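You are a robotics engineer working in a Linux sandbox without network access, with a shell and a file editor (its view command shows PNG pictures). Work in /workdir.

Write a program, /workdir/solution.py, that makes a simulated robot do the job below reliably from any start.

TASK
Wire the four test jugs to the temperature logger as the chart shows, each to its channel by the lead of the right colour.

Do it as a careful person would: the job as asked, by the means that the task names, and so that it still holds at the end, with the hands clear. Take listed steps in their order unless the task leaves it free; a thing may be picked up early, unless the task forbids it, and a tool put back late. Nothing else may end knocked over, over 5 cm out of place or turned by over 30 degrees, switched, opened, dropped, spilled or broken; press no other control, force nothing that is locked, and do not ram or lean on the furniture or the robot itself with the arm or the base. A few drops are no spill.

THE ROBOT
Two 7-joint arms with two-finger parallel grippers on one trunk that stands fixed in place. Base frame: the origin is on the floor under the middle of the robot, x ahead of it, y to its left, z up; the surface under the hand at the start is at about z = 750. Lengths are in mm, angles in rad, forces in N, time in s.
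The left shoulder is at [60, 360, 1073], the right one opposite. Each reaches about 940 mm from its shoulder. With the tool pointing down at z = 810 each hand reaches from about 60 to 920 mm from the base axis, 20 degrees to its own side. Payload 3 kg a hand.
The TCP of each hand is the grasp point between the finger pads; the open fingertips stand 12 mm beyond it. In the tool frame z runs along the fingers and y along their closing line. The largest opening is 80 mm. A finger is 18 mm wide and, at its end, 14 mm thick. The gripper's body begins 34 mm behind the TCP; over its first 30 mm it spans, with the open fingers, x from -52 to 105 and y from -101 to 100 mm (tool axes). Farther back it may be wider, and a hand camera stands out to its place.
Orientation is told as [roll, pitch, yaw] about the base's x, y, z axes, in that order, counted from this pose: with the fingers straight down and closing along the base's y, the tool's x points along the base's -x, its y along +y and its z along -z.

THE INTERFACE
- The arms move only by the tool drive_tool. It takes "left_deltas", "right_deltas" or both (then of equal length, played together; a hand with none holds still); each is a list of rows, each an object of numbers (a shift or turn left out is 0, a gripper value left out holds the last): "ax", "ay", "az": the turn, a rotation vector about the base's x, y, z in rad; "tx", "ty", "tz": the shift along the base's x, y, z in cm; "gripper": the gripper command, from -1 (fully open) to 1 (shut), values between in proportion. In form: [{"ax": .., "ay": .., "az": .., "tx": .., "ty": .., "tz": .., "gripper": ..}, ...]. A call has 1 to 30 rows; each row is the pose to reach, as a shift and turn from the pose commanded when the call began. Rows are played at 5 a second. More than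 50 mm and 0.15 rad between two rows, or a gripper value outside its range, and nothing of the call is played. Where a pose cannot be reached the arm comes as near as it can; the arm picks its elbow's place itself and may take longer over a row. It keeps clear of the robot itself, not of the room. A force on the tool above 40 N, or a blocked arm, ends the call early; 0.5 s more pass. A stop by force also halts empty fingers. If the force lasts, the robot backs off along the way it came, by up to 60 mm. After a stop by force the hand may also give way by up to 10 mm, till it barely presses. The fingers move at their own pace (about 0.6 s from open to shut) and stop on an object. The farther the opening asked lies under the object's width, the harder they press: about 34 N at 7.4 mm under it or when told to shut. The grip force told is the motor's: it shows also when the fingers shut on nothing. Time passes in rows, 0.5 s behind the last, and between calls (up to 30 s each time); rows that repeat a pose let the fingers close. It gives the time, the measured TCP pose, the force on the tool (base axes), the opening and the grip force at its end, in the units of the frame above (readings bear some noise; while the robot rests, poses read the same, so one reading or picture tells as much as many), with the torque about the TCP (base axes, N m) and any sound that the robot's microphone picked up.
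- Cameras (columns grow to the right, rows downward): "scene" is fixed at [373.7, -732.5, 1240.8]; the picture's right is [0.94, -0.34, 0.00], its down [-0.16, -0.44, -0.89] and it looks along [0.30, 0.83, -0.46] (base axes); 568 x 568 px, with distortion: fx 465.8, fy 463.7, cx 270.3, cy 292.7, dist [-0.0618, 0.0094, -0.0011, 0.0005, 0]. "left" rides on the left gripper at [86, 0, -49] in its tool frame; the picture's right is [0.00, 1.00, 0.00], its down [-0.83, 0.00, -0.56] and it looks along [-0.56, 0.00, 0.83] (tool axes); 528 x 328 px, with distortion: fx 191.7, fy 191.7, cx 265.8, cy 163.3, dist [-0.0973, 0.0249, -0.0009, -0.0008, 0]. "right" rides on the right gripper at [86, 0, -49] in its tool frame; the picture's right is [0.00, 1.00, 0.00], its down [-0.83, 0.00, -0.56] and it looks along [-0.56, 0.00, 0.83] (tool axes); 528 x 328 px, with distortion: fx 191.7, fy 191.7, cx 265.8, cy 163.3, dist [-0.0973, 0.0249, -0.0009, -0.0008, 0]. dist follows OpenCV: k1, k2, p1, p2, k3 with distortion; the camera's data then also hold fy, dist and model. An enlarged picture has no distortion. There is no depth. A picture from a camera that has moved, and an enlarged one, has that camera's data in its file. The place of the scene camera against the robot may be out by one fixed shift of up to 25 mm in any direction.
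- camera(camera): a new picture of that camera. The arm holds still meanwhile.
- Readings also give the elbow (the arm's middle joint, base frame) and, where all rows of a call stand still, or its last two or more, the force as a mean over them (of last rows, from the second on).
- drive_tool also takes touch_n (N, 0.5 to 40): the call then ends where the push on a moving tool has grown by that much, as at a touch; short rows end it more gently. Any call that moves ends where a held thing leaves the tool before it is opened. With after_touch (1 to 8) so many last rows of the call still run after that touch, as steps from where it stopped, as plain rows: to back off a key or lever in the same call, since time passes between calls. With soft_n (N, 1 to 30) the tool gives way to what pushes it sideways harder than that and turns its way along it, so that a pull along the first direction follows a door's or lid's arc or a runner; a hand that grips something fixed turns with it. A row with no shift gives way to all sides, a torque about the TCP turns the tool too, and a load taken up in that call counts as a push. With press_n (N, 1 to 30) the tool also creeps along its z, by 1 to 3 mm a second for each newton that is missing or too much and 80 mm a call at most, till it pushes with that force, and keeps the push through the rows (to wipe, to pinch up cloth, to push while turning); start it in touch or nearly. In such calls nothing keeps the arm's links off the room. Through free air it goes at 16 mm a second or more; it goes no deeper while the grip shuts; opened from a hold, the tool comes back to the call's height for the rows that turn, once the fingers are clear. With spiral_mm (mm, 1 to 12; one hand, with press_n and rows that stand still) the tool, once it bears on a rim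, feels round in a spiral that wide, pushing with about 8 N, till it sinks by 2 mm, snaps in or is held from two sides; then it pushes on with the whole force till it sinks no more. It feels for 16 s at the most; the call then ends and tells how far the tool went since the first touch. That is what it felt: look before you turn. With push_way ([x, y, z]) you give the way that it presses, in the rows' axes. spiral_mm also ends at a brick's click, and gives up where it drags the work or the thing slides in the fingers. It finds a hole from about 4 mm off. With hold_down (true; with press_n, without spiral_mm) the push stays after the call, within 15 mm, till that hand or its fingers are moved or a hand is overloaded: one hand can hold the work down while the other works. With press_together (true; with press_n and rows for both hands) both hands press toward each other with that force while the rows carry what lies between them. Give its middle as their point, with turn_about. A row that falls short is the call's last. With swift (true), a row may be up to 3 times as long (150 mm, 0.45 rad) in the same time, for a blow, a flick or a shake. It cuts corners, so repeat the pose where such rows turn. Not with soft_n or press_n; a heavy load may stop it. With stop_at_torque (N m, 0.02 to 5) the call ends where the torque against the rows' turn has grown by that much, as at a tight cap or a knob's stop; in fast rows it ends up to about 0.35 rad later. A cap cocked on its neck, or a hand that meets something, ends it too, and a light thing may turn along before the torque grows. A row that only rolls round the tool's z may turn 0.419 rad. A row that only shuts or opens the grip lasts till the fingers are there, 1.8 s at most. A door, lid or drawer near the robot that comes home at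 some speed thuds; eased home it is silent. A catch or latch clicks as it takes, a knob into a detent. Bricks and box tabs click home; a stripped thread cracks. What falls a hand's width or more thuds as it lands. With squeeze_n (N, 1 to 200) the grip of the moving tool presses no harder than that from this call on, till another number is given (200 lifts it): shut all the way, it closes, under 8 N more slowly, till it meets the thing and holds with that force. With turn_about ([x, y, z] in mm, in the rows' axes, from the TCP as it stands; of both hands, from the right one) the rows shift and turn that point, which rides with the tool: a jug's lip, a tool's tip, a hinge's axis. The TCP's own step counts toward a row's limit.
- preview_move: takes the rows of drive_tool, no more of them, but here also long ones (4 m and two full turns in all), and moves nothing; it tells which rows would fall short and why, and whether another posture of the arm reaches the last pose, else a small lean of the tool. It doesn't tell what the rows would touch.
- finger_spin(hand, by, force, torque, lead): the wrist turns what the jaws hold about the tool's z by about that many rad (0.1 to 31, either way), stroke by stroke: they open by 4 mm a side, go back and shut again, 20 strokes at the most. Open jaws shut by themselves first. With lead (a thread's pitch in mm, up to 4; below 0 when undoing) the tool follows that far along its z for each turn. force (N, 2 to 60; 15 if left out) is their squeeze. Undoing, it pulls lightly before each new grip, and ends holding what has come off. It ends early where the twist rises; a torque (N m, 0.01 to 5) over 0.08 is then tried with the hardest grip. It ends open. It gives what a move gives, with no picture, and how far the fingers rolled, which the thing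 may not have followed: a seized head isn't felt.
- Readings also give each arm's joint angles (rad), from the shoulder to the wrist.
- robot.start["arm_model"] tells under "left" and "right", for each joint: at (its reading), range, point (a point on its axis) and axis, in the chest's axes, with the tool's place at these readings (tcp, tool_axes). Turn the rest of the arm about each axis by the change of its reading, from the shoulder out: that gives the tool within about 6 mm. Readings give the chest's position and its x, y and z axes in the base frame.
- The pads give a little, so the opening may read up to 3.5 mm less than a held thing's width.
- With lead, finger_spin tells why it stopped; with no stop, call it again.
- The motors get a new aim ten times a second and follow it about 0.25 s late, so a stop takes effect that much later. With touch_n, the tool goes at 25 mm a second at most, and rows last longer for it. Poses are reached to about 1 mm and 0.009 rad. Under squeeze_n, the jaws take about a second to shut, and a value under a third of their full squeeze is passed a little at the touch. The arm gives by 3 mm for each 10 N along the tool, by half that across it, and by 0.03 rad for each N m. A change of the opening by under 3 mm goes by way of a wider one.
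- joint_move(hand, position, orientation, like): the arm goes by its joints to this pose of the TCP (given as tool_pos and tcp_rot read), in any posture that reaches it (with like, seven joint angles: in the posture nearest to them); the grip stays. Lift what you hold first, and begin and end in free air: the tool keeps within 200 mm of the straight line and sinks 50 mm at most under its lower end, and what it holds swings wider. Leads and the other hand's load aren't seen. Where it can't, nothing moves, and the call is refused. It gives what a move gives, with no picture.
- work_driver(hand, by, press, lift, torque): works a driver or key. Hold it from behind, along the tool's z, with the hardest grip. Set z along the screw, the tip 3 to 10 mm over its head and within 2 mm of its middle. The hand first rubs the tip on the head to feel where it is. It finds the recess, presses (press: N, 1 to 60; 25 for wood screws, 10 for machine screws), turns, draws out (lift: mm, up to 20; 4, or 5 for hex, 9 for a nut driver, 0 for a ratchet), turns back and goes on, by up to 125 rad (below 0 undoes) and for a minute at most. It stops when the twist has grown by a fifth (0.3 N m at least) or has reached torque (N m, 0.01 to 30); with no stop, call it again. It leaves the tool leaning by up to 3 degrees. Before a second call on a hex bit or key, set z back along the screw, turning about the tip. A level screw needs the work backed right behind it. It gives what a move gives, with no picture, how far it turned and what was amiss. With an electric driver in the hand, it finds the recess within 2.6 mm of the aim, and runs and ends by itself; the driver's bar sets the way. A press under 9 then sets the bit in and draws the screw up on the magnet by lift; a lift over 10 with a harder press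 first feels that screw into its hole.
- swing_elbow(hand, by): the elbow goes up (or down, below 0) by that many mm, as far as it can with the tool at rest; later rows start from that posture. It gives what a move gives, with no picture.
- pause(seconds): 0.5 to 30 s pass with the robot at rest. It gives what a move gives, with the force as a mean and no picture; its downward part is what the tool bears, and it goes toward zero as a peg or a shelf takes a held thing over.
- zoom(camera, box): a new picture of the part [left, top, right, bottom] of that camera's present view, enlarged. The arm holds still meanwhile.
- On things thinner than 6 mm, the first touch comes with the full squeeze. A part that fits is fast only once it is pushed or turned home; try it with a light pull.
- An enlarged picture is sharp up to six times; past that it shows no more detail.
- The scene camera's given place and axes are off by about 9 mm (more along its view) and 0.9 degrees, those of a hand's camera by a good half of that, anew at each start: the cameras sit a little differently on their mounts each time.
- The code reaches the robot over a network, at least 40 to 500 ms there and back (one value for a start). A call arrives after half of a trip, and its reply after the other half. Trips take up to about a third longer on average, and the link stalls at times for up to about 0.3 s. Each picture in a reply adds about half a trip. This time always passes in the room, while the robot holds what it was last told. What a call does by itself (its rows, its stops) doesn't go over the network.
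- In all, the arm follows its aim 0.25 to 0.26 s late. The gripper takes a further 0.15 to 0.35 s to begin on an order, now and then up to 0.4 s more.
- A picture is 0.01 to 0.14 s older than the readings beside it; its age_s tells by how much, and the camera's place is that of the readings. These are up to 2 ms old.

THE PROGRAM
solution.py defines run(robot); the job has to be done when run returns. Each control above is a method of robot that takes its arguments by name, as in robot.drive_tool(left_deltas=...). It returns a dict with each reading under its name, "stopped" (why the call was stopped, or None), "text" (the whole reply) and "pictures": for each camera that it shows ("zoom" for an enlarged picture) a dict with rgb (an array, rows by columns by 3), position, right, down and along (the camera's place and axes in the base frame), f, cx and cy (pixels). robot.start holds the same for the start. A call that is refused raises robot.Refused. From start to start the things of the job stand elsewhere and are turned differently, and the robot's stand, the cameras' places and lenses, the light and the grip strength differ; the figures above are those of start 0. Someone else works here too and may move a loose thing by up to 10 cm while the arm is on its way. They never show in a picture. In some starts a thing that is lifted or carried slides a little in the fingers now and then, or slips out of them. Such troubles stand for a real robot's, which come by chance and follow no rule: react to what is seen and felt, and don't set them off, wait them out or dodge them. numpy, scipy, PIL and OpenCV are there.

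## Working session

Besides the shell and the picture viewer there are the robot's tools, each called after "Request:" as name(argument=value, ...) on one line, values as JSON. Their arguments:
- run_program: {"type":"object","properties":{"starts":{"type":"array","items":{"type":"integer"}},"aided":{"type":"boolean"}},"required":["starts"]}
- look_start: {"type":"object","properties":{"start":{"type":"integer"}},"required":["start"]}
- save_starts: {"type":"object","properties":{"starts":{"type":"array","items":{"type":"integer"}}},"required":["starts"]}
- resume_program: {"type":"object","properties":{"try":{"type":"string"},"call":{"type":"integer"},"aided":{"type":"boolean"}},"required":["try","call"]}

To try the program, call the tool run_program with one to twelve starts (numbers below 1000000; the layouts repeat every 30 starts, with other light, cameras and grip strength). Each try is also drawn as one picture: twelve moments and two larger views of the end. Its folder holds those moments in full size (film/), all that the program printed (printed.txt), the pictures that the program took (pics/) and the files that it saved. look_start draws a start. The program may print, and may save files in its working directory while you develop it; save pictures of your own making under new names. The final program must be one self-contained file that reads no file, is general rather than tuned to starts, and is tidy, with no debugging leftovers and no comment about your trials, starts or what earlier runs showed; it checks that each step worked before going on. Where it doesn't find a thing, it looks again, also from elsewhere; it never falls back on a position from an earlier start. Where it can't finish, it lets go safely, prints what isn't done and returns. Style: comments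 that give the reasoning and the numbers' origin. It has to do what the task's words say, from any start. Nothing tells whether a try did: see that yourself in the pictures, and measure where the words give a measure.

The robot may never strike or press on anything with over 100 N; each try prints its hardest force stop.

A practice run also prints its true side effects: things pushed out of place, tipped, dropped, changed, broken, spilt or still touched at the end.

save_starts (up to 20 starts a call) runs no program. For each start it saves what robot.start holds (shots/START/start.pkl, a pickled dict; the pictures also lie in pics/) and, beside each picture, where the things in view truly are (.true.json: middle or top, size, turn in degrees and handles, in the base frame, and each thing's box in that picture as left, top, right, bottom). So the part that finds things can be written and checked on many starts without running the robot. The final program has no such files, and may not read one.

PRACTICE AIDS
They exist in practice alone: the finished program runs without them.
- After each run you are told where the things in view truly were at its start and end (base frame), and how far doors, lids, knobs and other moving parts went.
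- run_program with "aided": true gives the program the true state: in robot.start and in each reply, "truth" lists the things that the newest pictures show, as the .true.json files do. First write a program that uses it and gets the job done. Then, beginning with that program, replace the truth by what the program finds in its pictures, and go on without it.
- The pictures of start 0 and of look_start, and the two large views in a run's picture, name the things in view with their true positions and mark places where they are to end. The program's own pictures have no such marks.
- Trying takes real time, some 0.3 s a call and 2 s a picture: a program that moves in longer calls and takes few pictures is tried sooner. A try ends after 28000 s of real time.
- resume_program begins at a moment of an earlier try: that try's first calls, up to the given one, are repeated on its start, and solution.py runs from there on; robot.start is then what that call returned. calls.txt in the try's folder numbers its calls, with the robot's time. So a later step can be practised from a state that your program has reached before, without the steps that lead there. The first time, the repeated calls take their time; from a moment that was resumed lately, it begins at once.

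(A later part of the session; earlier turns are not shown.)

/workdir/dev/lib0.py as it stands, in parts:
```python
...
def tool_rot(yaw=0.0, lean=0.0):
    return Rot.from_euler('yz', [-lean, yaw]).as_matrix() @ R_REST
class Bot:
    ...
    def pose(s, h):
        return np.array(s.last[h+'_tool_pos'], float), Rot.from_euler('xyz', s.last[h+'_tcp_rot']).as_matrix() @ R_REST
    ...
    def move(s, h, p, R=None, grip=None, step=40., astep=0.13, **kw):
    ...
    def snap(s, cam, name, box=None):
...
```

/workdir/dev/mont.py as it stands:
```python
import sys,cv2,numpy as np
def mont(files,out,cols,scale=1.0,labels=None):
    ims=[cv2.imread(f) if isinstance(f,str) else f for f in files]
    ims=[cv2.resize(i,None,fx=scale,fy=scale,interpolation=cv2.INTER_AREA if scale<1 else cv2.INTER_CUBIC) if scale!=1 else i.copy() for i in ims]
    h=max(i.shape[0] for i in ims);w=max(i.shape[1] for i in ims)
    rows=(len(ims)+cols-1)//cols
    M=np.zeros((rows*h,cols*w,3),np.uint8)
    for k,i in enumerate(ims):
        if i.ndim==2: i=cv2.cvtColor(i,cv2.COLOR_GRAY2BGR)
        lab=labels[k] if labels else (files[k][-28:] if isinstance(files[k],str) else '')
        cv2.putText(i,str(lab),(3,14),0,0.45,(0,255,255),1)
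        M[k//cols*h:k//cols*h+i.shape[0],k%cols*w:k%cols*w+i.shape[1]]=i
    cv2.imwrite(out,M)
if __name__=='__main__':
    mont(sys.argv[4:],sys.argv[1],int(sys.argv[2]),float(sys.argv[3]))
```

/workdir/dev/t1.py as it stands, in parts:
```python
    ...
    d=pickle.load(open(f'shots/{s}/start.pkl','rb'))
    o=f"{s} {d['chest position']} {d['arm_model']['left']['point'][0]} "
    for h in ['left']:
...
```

View /workdir/v/a.png

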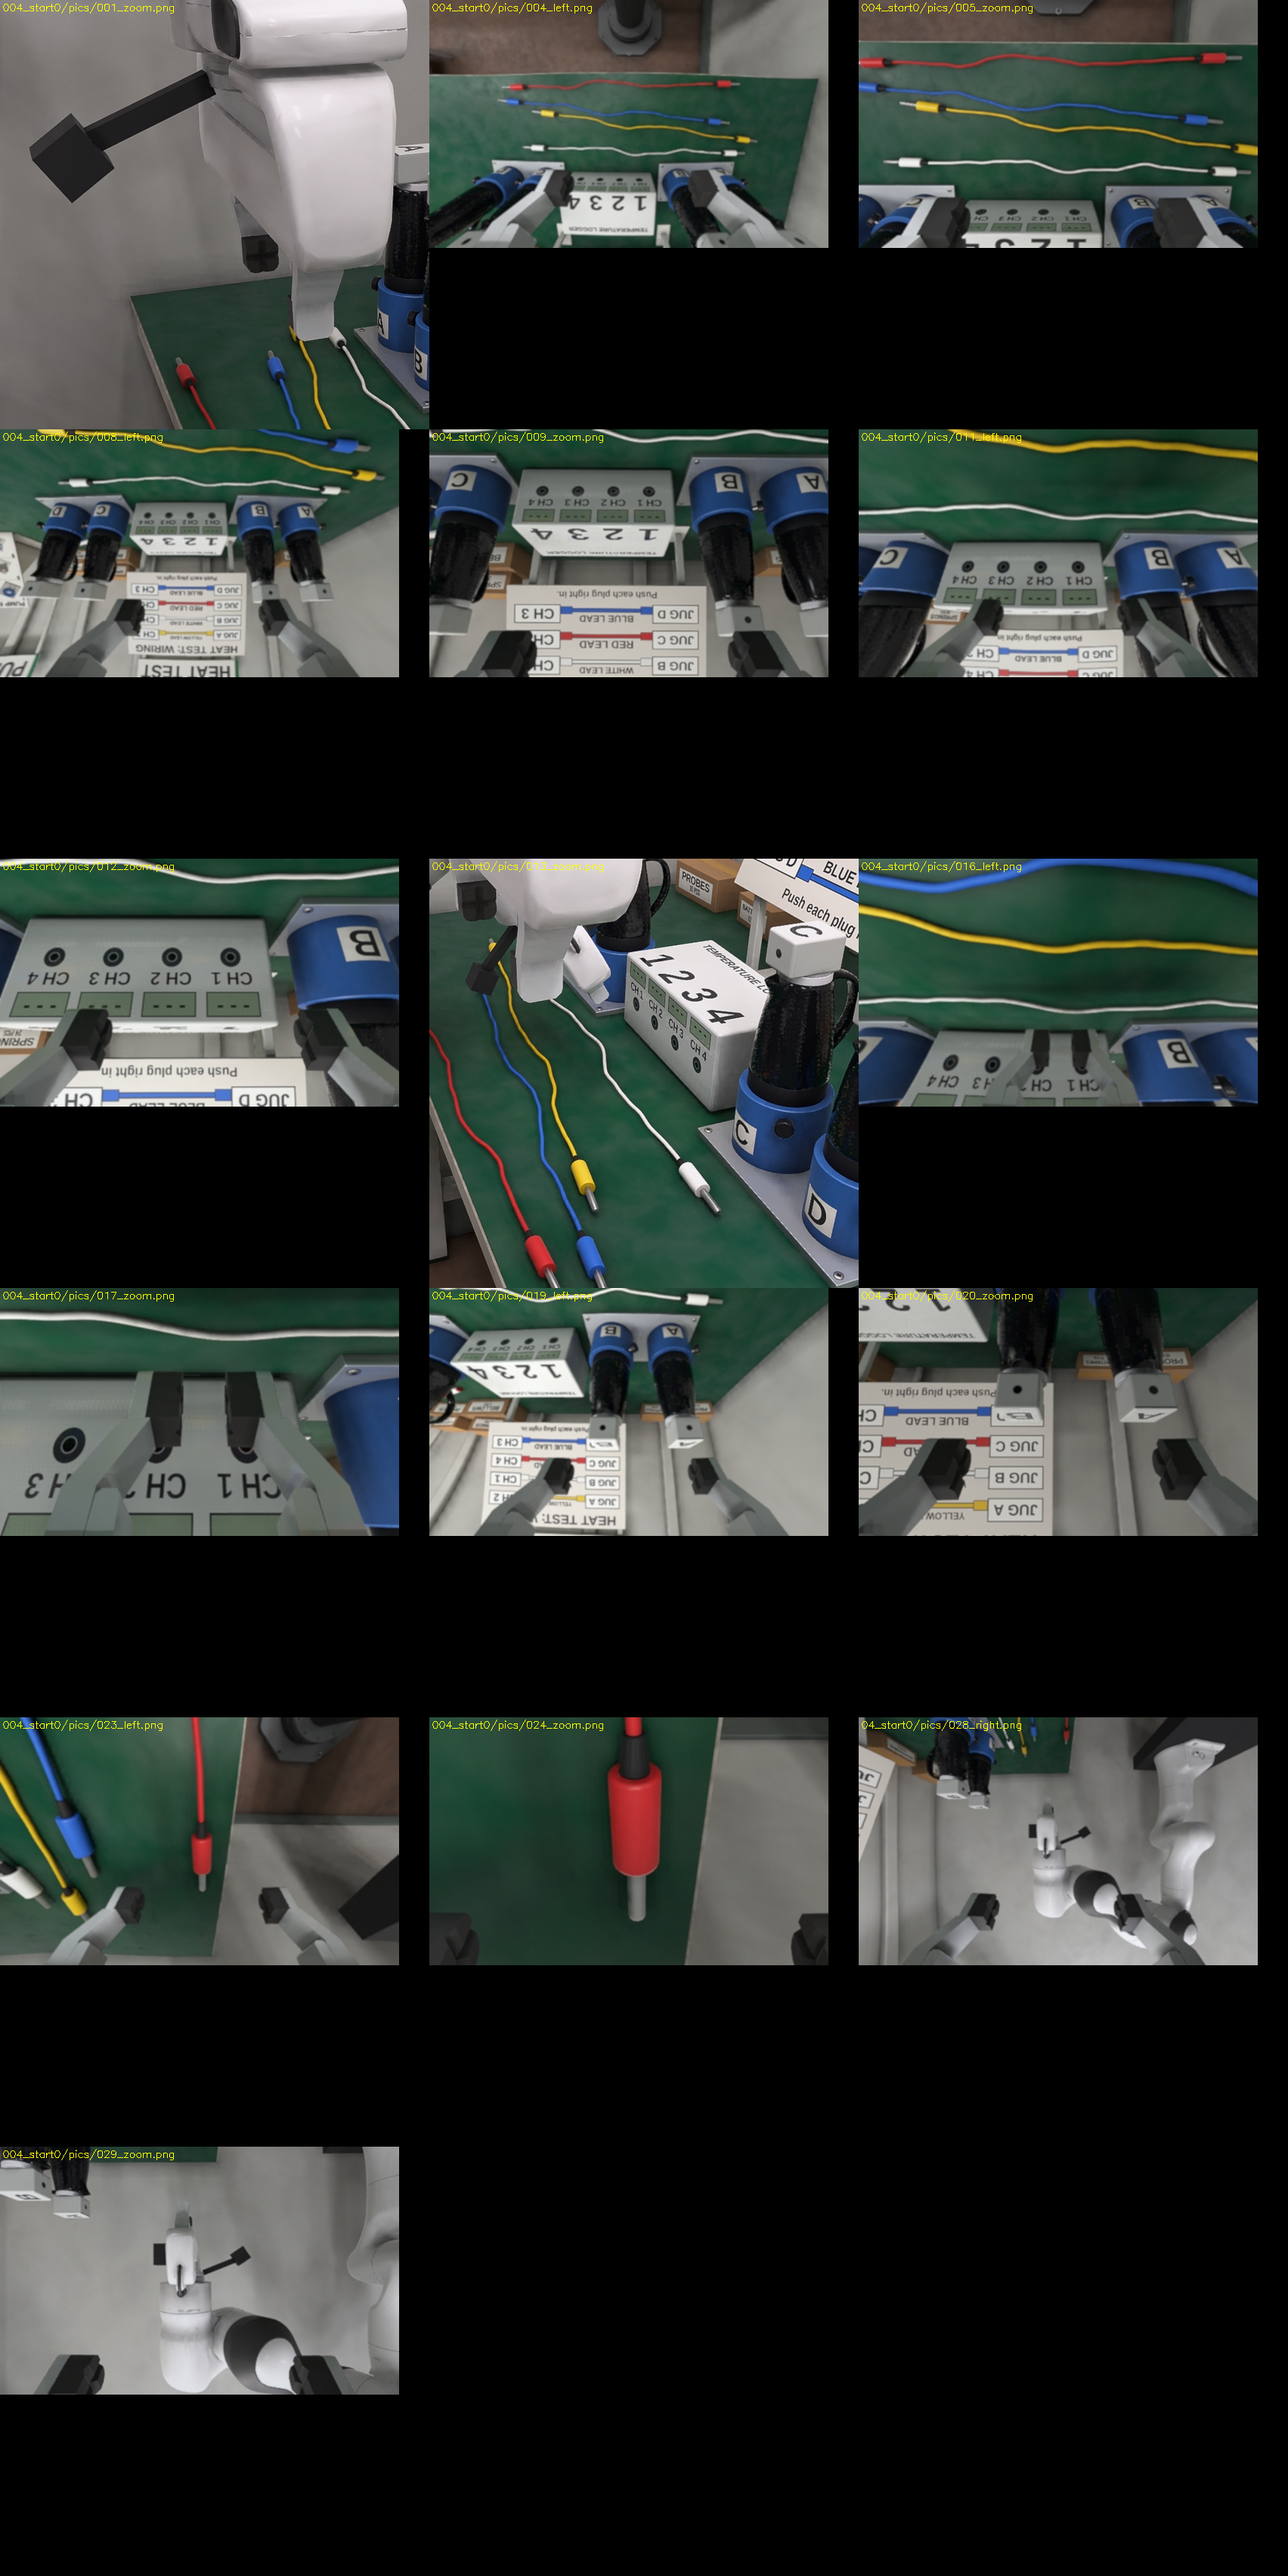

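```bash
cd /workdir; cat > dev/geo.py <<'E'
import numpy as np, cv2, pickle
def load(d,n): return pickle.load(open(f'{d}/{n}.pkl','rb'))
def KD(p): return np.array([[p['f'],0,p['cx']],[0,p.get('fy',p['f']),p['cy']],[0,0,1.]]), np.array(p.get('dist',np.zeros(5)),float)
def RR(p): return np.array([p['right'],p['down'],p['along']]).T
def ray(p,uv):
    K,D=KD(p); x=cv2.undistortPoints(np.array(uv,float).reshape(1,1,2),K,D).ravel()
    d=RR(p)@np.r_[x,1]; return np.array(p['position']),d/np.linalg.norm(d)
def tri(*obs):
    A=np.zeros((3,3));b=np.zeros(3); rs=[ray(p,uv) for p,uv in obs]
    for o,d in rs:
        M=np.eye(3)-np.outer(d,d);A+=M;b+=M@o
    X=np.linalg.solve(A,b)
    return np.round(X,1),[round(float(np.linalg.norm(np.cross(X-o,d))),1) for o,d in rs]
def proj(p,X):
    K,D=KD(p); c=(np.array(X,float).reshape(-1,3)-p['position'])@RR(p)
    x=c[:,0]/c[:,2];y=c[:,1]/c[:,2];r=x*x+y*y;k=1+D[0]*r+D[1]*r*r
    xd=x*k+2*D[2]*x*y+D[3]*(r+2*x*x); yd=y*k+D[2]*(r+2*y*y)+2*D[3]*x*y
    return np.c_[xd*K[0,0]+K[0,2],yd*K[1,1]+K[1,2]]
def ortho(p,o,u,v,nu,nv,res):
    a,b=np.meshgrid(np.arange(nu)*res,np.arange(nv)*res)
    X=np.array(o,float)+a[...,None]*np.array(u,float)+b[...,None]*np.array(v,float)
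    m=proj(p,X).reshape(nv,nu,2).astype(np.float32)
    return cv2.remap(p['rgb'][...,::-1].copy(),m[...,0],m[...,1],cv2.INTER_CUBIC)
def grid(im,res,step,u0=0,su=1,v0=0,sv=1):
    im=im.copy(); o=im.copy()
    for k in np.arange(0,im.shape[1]*res,step): cv2.line(o,(int(k/res),0),(int(k/res),im.shape[0]),(0,255,255),1)
    for k in np.arange(0,im.shape[0]*res,step): cv2.line(o,(0,int(k/res)),(im.shape[1],int(k/res)),(0,255,255),1)
    im=cv2.addWeighted(im,.8,o,.2,0)
    for k in np.arange(0,im.shape[1]*res,step): cv2.putText(im,f'{u0+su*k:.0f}',(int(k/res)+1,10),0,.35,(0,255,255))
    for k in np.arange(0,im.shape[0]*res,step): cv2.putText(im,f'{v0+sv*k:.0f}',(0,int(k/res)-1),0,.35,(0,255,255))
    return im
def blobs(p,box=None):
    g=cv2.cvtColor(p['rgb'],cv2.COLOR_RGB2GRAY).astype(np.float32)
    bg=cv2.morphologyEx(g,cv2.MORPH_CLOSE,np.ones((31,31)))
    m=(g<0.6*bg).astype(np.uint8)
    out=[]
    for c in cv2.findContours(m,cv2.RETR_LIST,cv2.CHAIN_APPROX_NONE)[0]:
        if len(c)<8: continue
        (x,y),(a,b),t=cv2.fitEllipse(c); A=cv2.contourArea(c)
        if A>0 and abs(A/(np.pi*a*b/4)-1)<.08 and a/b>.55: out.append((round(x,1),round(y,1),round(a,1),round(b,1)))
    return out
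E
cat > dev/t2.py <<'E'
from geo import *
d='runs/004_start0'
for n in ['front','frontz','log1z','log2z','jug1z','jug1','topz']: print(n,blobs(load(d,n)))
p=load(d,'hand1z'); P,R=p['poses']['left']
im=grid(ortho(p,P-R[:,0]*100-R[:,2]*260,R[:,0],R[:,2],480,600,.5),.5,20,-100,1,-260,1)
p=load(d,'plug1z')
im2=grid(ortho(p,[480,200,757.5],[1,0,0],[0,1,0],240,600,1/6),1/6,5,480,1,200,1)
cv2.imwrite('v/a.png',np.hstack([im,im2]))
E
python3 dev/t2.py
```

```text
Traceback (most recent call last):
  File "/workdir/dev/t2.py", line 3, in <module>
    for n in ['front','frontz','log1z','log2z','jug1z','jug1','topz']: print(n,blobs(load(d,n)))
                                                                               ~~~~~^^^^^^^^^^^
  File "/workdir/dev/geo.py", line 40, in blobs
    if A>0 and abs(A/(np.pi*a*b/4)-1)<.08 and a/b>.55: out.append((round(x,1),round(y,1),round(a,1),round(b,1)))
                   ~^^~~~~~~~~~~~~
ZeroDivisionError: float division by zero
```

View /workdir/v/a.png

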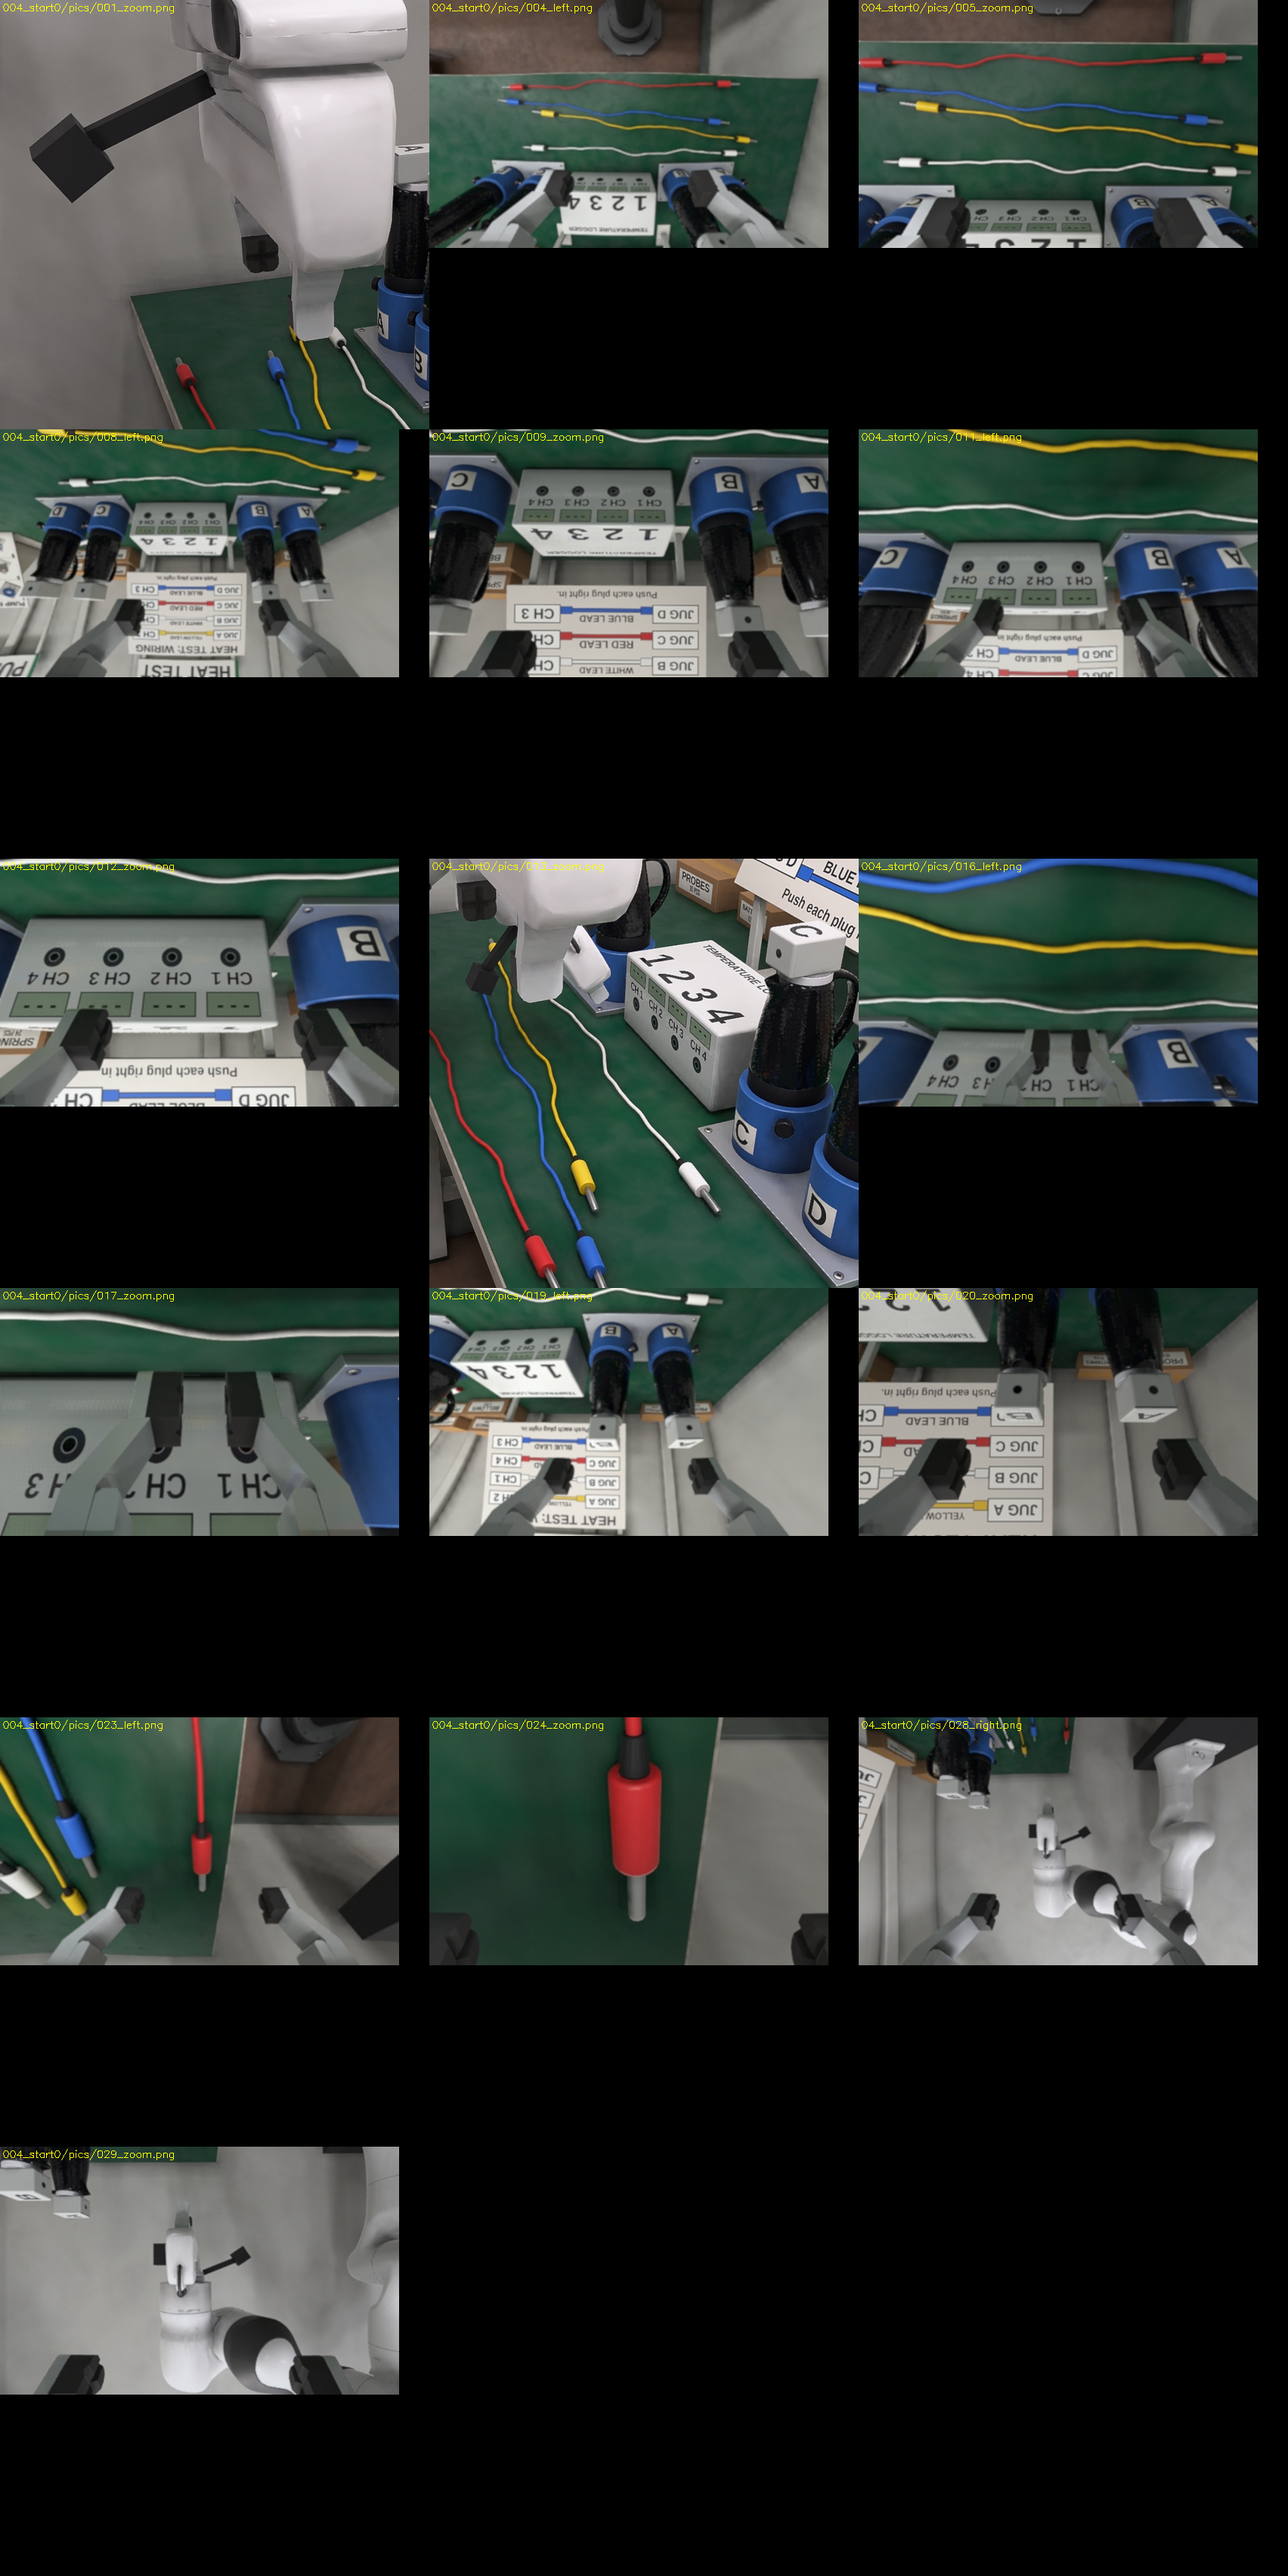

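```bash
cd /workdir; rm v/*; sed -i 's/if A>0 and abs/if a>0 and abs/' dev/geo.py; python3 dev/t2.py
```

```text
front [(267.0, 322.0, 4.4, 6.6), (23.6, 319.9, 7.2, 11.3), (361.4, 247.8, 36.9, 48.3), (11.7, 214.9, 11.5, 16.7), (39.7, 210.6, 4.1, 6.3), (123.5, 176.9, 5.8, 6.4), (395.0, 163.5, 3.2, 4.2), (70.8, 170.2, 24.8, 43.5), (279.9, 113.6, 6.7, 8.3), (251.3, 113.3, 6.9, 8.0), (222.9, 113.1, 6.2, 8.5), (195.1, 113.4, 6.3, 8.4)]
frontz [(421.1, 251.5, 6.7, 8.3), (50.6, 143.6, 4.7, 5.4), (290.2, 82.0, 12.4, 14.5), (243.1, 81.8, 12.3, 14.5), (196.3, 81.2, 12.1, 15.0), (149.3, 81.0, 11.9, 15.4), (398.4, 72.6, 7.4, 11.5), (396.5, 64.9, 8.2, 13.1), (397.3, 68.7, 17.1, 21.4)]
log1z [(322.9, 319.4, 9.7, 14.0), (323.1, 319.7, 12.4, 16.5), (308.2, 284.0, 6.4, 6.4), (304.3, 130.0, 23.8, 25.8), (227.1, 129.9, 23.8, 25.9), (149.6, 129.8, 22.6, 27.5), (71.7, 129.8, 21.5, 29.1), (486.5, 118.5, 11.5, 19.2), (480.5, 104.0, 12.6, 21.5), (482.9, 111.1, 28.0, 43.4)]
log2z [(91.1, 207.8, 36.1, 50.5)]
jug1z [(186.4, 253.6, 5.3, 7.2), (186.0, 248.0, 6.3, 8.2), (140.2, 178.1, 4.1, 5.9), (389.6, 134.5, 8.9, 11.6), (209.6, 133.9, 10.1, 11.1), (198.1, 94.8, 4.1, 5.9), (379.3, 75.8, 5.0, 6.1), (353.5, 42.0, 3.2, 4.2), (232.6, 28.0, 5.4, 7.1), (244.0, 24.4, 5.0, 6.2)]
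jug1 [(216.0, 307.5, 4.4, 5.5), (361.2, 248.0, 35.9, 48.6), (228.9, 184.2, 5.7, 6.6), (328.6, 152.8, 4.7, 7.3), (375.8, 155.1, 8.2, 10.1), (251.5, 115.5, 4.5, 5.9), (330.3, 94.2, 7.2, 13.0)]
topz [(431.3, 175.5, 7.7, 9.0)]
```

View /workdir/v/a.png

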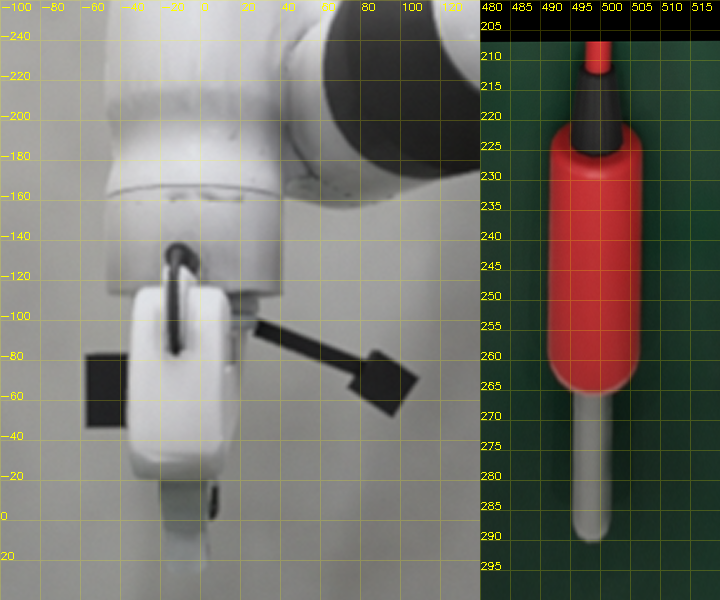

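```bash
cd /workdir; cat > dev/t2.py <<'E'
from geo import *
d='runs/004_start0'
F,Fz,L1,L2,J,Jz,T=[load(d,n) for n in ['front','frontz','log1z','log2z','jug1','jug1z','top']]
for a,b in zip([(290.2,82),(243.1,81.8),(196.3,81.2),(149.3,81)],[(304.3,130),(227.1,129.9),(149.6,129.8),(71.7,129.8)]): print(tri((Fz,a),(L1,b)))
print(tri((Fz,(196.3,81.2)),(L1,(149.6,129.8)),(L2,(91.1,207.8))))
print(tri((Fz,(421.1,251.5)),(Jz,(209.6,133.9))))
x=tri((Fz,(196.3,81.2)),(L1,(149.6,129.8)),(L2,(91.1,207.8)))[0][0]
xj=tri((Fz,(421.1,251.5)),(Jz,(209.6,133.9)))[0][0]
a=grid(ortho(L1,[x,90,860],[0,-1,0],[0,0,-1],660,360,1/3),1/3,10,90,-1,860,-1)
b=grid(ortho(Jz,[xj,300,1030],[0,-1,0],[0,0,-1],660,360,1/3),1/3,10,300,-1,1030,-1)
c=grid(ortho(F,[900,440,755],[0,-1,0],[-1,0,0],1320,360,2/3),2/3,20,440,-1,900,-1)
e=grid(ortho(F,[xj,440,1030],[0,-1,0],[0,0,-1],1320,200,2/3),2/3,20,440,-1,1030,-1)
cv2.imwrite('v/a.png',np.vstack([np.hstack([a,b]),c,e]))
E
python3 dev/t2.py
cat > dev/t3.py <<'E'
from geo import *
from mont import mont
ims=[]
for s in range(30):
    d=pickle.load(open(f'shots/{s}/start.pkl','rb'))
    a=ortho(d['pictures']['left'],[860,520,755],[0,-1,0],[-1,0,0],208,200,2.5)
    b=ortho(d['pictures']['right'],[860,0,755],[0,-1,0],[-1,0,0],208,200,2.5)
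    ims.append(np.hstack([a,b]))
mont(ims,'v/b.png',4,1,list(range(30)))
E
python3 dev/t3.py
```

```text
(array([738.3,  24.2, 794. ]), [0.1, 0.1])
(array([739. , -25.3, 793.5]), [0.4, 0.4])
(array([738.7, -74.7, 793.4]), [0.5, 0.5])
(array([ 739.1, -124.7,  793.1]), [0.5, 0.5])
(array([737.4, -74.1, 794.3]), [0.7, 0.4, 0.5])
(array([742.3, 134.4, 965.8]), [0.0, 0.0])
```

View /workdir/v/a.png

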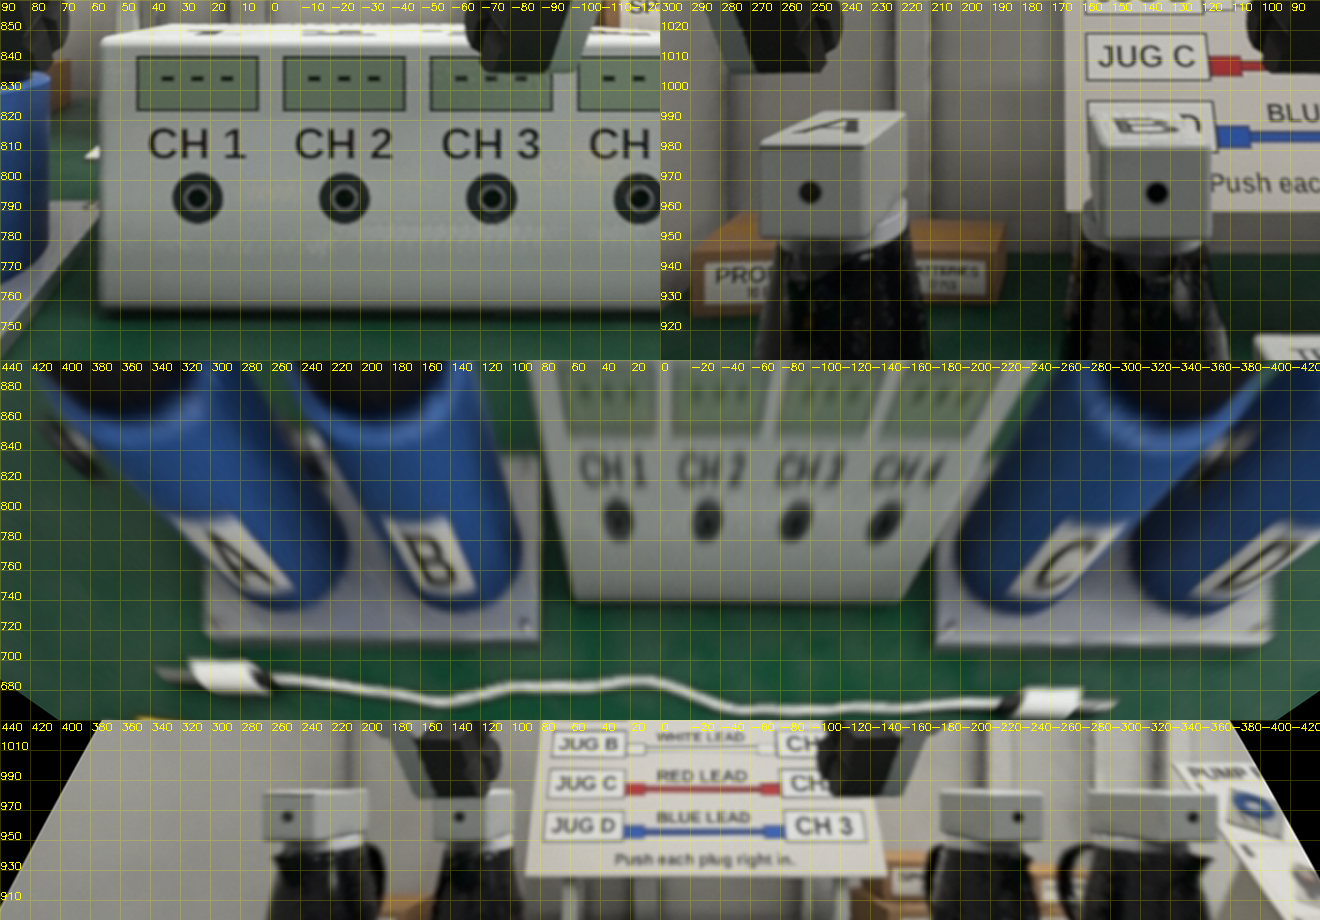

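View /workdir/v/b.png

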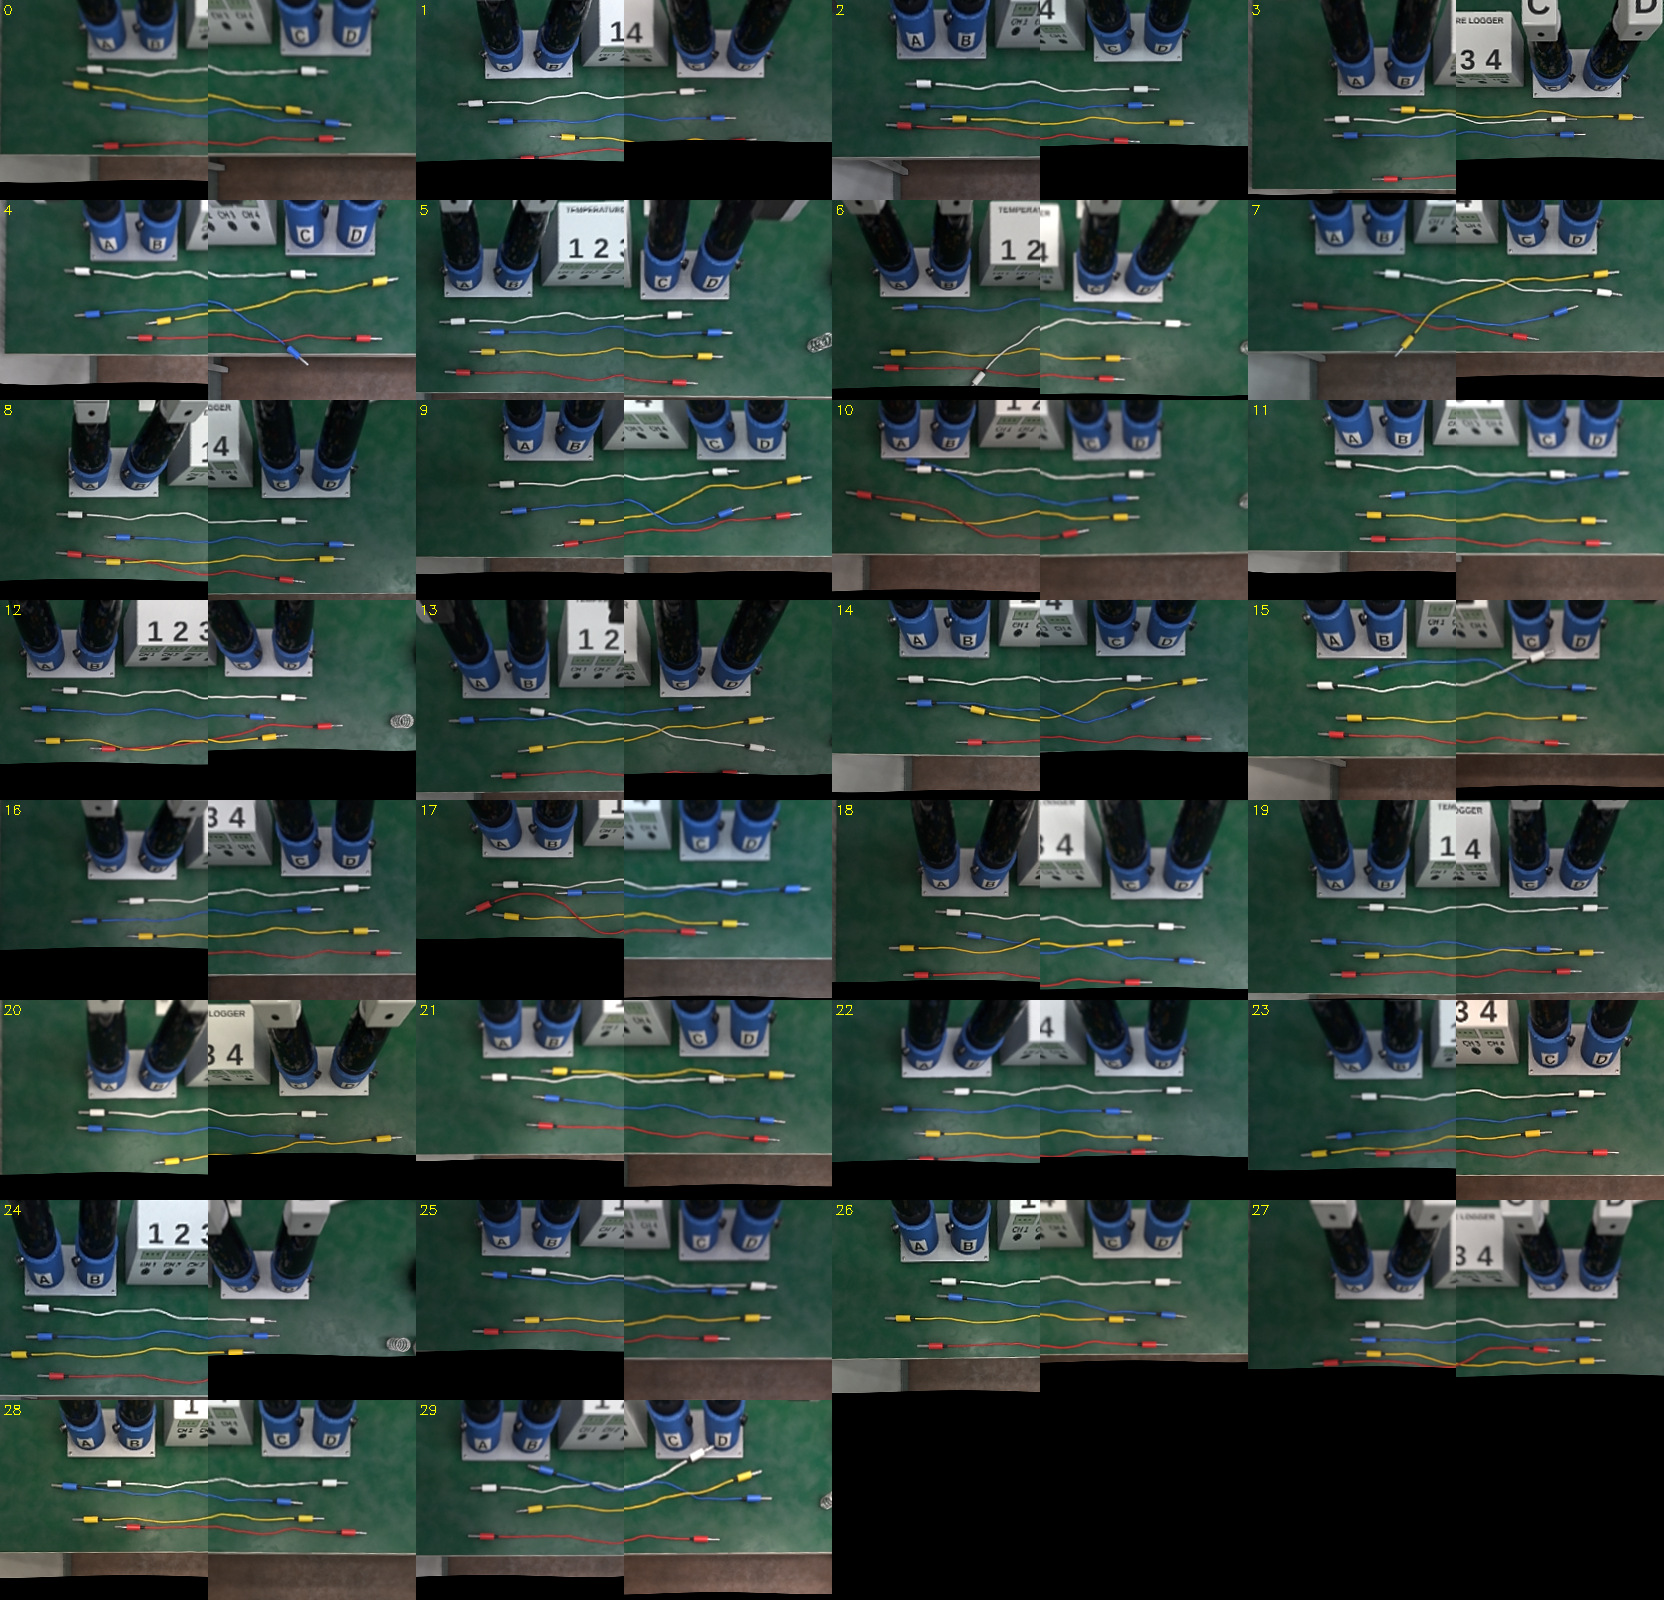

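```bash
cd /workdir; cat dev/lib0.py > solution.py; cat >> solution.py <<'E'
def plugs(p): return [(t['name'],t['centre'],t['yaw'],t['tilt']) for t in p['truth'] if 'plug' in t['name']]
def run(robot):
    b = Bot(robot)
    D = np.radians
    b.move('right',[450,-420,1100])
    yaw=D(83); d=np.array([np.cos(yaw),np.sin(yaw),0]); c=np.array([651,327,757.5])
    # blue, left end
    yaw=D(85); d=np.array([np.cos(yaw),np.sin(yaw),0]); c=np.array([600,234,757.5])
    g=c-12*d; R=tool_rot(yaw,D(15))
    b.move('left',g+[0,0,60],R,grip=30); b.snap('left','pad',[195,204,337,292])
    b.move('left',g+[0,0,14],R)
    rep=b.move('left',g+[0,0,0],R,step=1,touch_n=3); print(rep['text'][:500])
    b.move('left',b.pose('left')[0]+[0,0,1.0],R)
    b.snap('left','pre',[180,190,352,297])
    rep=b.move('left',b.cmd['left'][0],R,grip=0); print(rep['text'][:500])
    b.snap('left','grasp',[180,190,352,297])
    b.move('left',g+[0,0,60],R); p=b.snap('left','lift',[180,190,352,297]); print(plugs(p))
    R=tool_rot(0,D(15))
    b.move('left',[620,135,972],R)
    b.move('left',[680,135,972],R); p=b.snap('left','at',[180,190,352,297]); print(plugs(p))
    b.move('right',[650,-80,1020],tool_rot(D(90),D(40))); b.snap('right','side'); b.snap('right','sidez',[160,160,302,248])
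    b.move('right',[450,-420,1100],tool_rot(0,0))
    p=b.snap('scene','sc',[150,150,450,450]); print(plugs(p))
E
```

```text
(no output)
```

Request:
run_program(starts=[0], aided=true)

```text
start 0: the program ran to its end; ended at 31 s after 19 calls; force stops 0; side effects: ht blue lead a is still touched; picture: runs/005_start0/film.png
truly, at the start (base frame, mm): yellow lead middle [616.0, 52.0, 753.0]; yellow plug middle [651.0, 327.0, 757.0], turned 173.0 degrees; yellow plug middle [579.0, -223.0, 757.0], turned 172.0 degrees; white lead middle [682.0, 16.0, 753.0]; white plug middle [689.0, 293.0, 757.0], turned -175.0 degrees; white plug middle [675.0, -261.0, 757.0], turned 176.0 degrees; red lead middle [506.0, -26.0, 753.0]; red plug middle [500.0, 251.0, 757.0], turned -178.0 degrees; red plug middle [510.0, -302.0, 757.0], turned -180.0 degrees; blue lead middle [575.0, -42.0, 753.0]; blue plug middle [600.0, 234.0, 757.0], turned 175.0 degrees; blue plug middle [548.0, -317.0, 757.0], turned 174.0 degrees
truly, at the end (base frame, mm): yellow lead middle [616.0, 52.0, 753.0]; yellow plug middle [651.0, 327.0, 757.0], turned 173.0 degrees; yellow plug middle [579.0, -223.0, 757.0], turned 172.0 degrees; white lead middle [682.0, 16.0, 753.0]; white plug middle [689.0, 293.0, 757.0], turned -175.0 degrees; white plug middle [675.0, -261.0, 757.0], turned 176.0 degrees; red lead middle [506.0, -26.0, 753.0]; red plug middle [500.0, 251.0, 757.0], turned -178.0 degrees; red plug middle [510.0, -302.0, 757.0], turned -180.0 degrees; blue lead middle [572.0, -14.0, 831.0]; blue plug middle [691.0, 136.0, 964.0], turned 91.0 degrees; blue plug middle [541.0, -264.0, 758.0], turned 178.0 degrees; large steel spring middle [605.0,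 -620.0, 766.0], turned -90.0 degrees
0, 221.8, 765.6]
left_tcp_rot: [0.0, -0.26, 1.483]
left_wrist_force: [-0.2, -0.3, 0.9]
left_mean force: [-0.09, 0.19, -0.1]
left_moment: [0.03, 0.02, 0.0]
left_gripper_width: 13.6
left_gripper_force: 33.5
left_joint angles: [0.688, 0.635, -0.379, 2.117, -0.059, 0.496, 1.908]
left_elbow: [272.2, 225.7, 1283.0]
right_tool_pos: [452.0, -419.4, 1100.3]
right_tcp_rot: [0.0, 0.0, 0.0]
right_wrist_force: [0.4, -0.1, -0.5]
right_mean force: [0.17, -0.09, -0.05]
right_moment: 
move left [599.  222.  817.5] err [ 0.7 -0.2  0.4] [-0.0018  0.0002 -0.0005] None [0.3, 0.3, -1.0] 13.6 [0.775, 0.525, -0.471, 2.147, -0.038, 0.59, 1.871] [] t 16.1
[('yellow plug', [651.0, 327.0, 757.0], 173.0, 90), ('yellow plug', [579.0, -223.0, 757.0], 172.0, 90), ('white plug', [689.0, 293.0, 757.0], -175.0, 90), ('white plug', [675.0, -261.0, 757.0], 176.0, 90), ('red plug', [500.0, 251.0, 757.0], -178.0, 90), ('red plug', [510.0, -302.0, 757.0], -180.0, 90), ('blue plug', [601.0, 234.0, 811.0], 175.0, 90), ('blue plug', [549.0, -312.0, 758.0], 172.0, 90)]
move left [620. 135. 972.] err [-1.5  2.2 -1.4] [-0.0048 -0.0002  0.0017] None [0.2, 0.3, 0.3] 13.6 [0.585, 0.19, -0.197, 2.183, -0.117, 0.531, 0.494] [] t 20.1
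move left [680. 135. 972.] err [-1.   0.6 -0.2] [-0.     -0.0012 -0.002 ] None [-0.3, 0.2, 0.6] 13.6 [0.534, 0.337, -0.183, 1.967, -0.059, 0.597, 0.412] [] t 21.4
[('yellow plug', [651.0, 327.0, 757.0], 173.0, 90), ('yellow plug', [579.0, -223.0, 757.0], 172.0, 90), ('white plug', [689.0, 293.0, 757.0], -175.0, 90), ('white plug', [675.0, -261.0, 757.0], 176.0, 90), ('red plug', [500.0, 251.0, 757.0], -178.0, 90), ('red plug', [510.0, -302.0, 757.0], -180.0, 90), ('blue plug', [691.0, 136.0, 964.0], 91.0, 90), ('blue plug', [541.0, -264.0, 758.0], 178.0, 90)]
move right [ 650.  -80. 1020.] err [ 2.7  2.  -0.7] [-0.0001  0.0008 -0.0012] None [0.0, 1.0, 0.1] 80.0 [0.4, 0.309, -0.094, 1.888, 0.909, 0.934, -1.819] [] t 25.6
move right [ 450. -420. 1100.] err [1.8 2.1 1.4] [-0.001  0.    -0.003] None [-1.3, -0.6, 1.1] 80.0 [-0.04, -0.492, -0.096, 2.484, -0.051, 1.148, -0.099] [] t 30.5
[('yellow plug', [651.0, 327.0, 757.0], 173.0, 90), ('yellow plug', [579.0, -223.0, 757.0], 172.0, 90), ('white plug', [689.0, 293.0, 757.0], -175.0, 90), ('white plug', [675.0, -261.0, 757.0], 176.0, 90), ('red plug', [500.0, 251.0, 757.0], -178.0, 90), ('red plug', [510.0, -302.0, 757.0], -180.0, 90), ('blue plug', [691.0, 136.0, 964.0], 91.0, 90), ('blue plug', [541.0, -264.0, 758.0], 178.0, 90)]
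```

```bash
cd /workdir; d=runs/005_start0; head -22 $d/printed.txt | cut -c1-250 | grep -v "^right"; rm v/*; python3 dev/mont.py v/a.png 3 1 $(ls $d/pics/*.png | grep -v 000_ | sed -n '1p;2p;4p;5p;6p;7p'); cp $(ls $d/pics/*.png | tail -1) v/b.png
```

```text
move right [ 450. -420. 1100.] err [1.7 0.4 0.4] [0. 0. 0.] None [0.4, 0.1, 0.8] 80.0 [-0.044, -0.492, -0.096, 2.485, -0.051, 1.147, -0.108] [] t 2.3
move left [599.  222.  817.5] err [0.1 1.3 0.6] [-0.0018  0.0002 -0.0015] None [0.3, 0.1, -0.3] 30.3 [0.407, 0.469, -0.117, 2.142, -0.353, 0.618, 2.08] [] t 5.8
move left [599.  222.  771.5] err [ 0.8 -0.3  1.7] [-0.002  -0.0018 -0.    ] None [-0.2, 0.5, 0.0] 30.3 [0.473, 0.585, -0.182, 2.112, -0.304, 0.532, 2.072] [] t 7.9
move left [599.  222.  757.5] err [-0.2 -0.7  6.6] [-0.0018  0.0002  0.0005] stopped in row 9 (left hand): the force on the tool changed by as much as was asked; the commanded pose now lies on the row's line, as far along as the tool got [-0.4, -0.6,
t: 10.8
left_tool_pos: [598.8, 221.3, 764.1]
left_tcp_rot: [0.0, -0.26, 1.484]
left_wrist_force: [-0.4, -0.6, -0.2]
left_moment: [-0.02, 0.02, 0.0]
left_gripper_width: 30.3
left_gripper_force: 0.0
left_joint angles: [0.661, 0.634, -0.354, 2.115, -0.093, 0.497, 1.93]
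left_elbow: [275.1, 227.4, 1283.6]
move left [598.8 221.3 765.1] err [0.2 0.9 0.5] [-0.0018  0.0002  0.0015] None [-0.3, -0.2, -1.3] 30.3 [0.688, 0.635, -0.379, 2.119, -0.059, 0.496, 1.906] [] t 11.8
move left [598.8 221.3 765.1] err [0.2 0.5 0.5] [-0.0018  0.0002 -0.0005] None [-0.2, -0.3, 0.9] 13.6 [0.688, 0.635, -0.379, 2.117, -0.059, 0.496, 1.908] [] t 14.0
```

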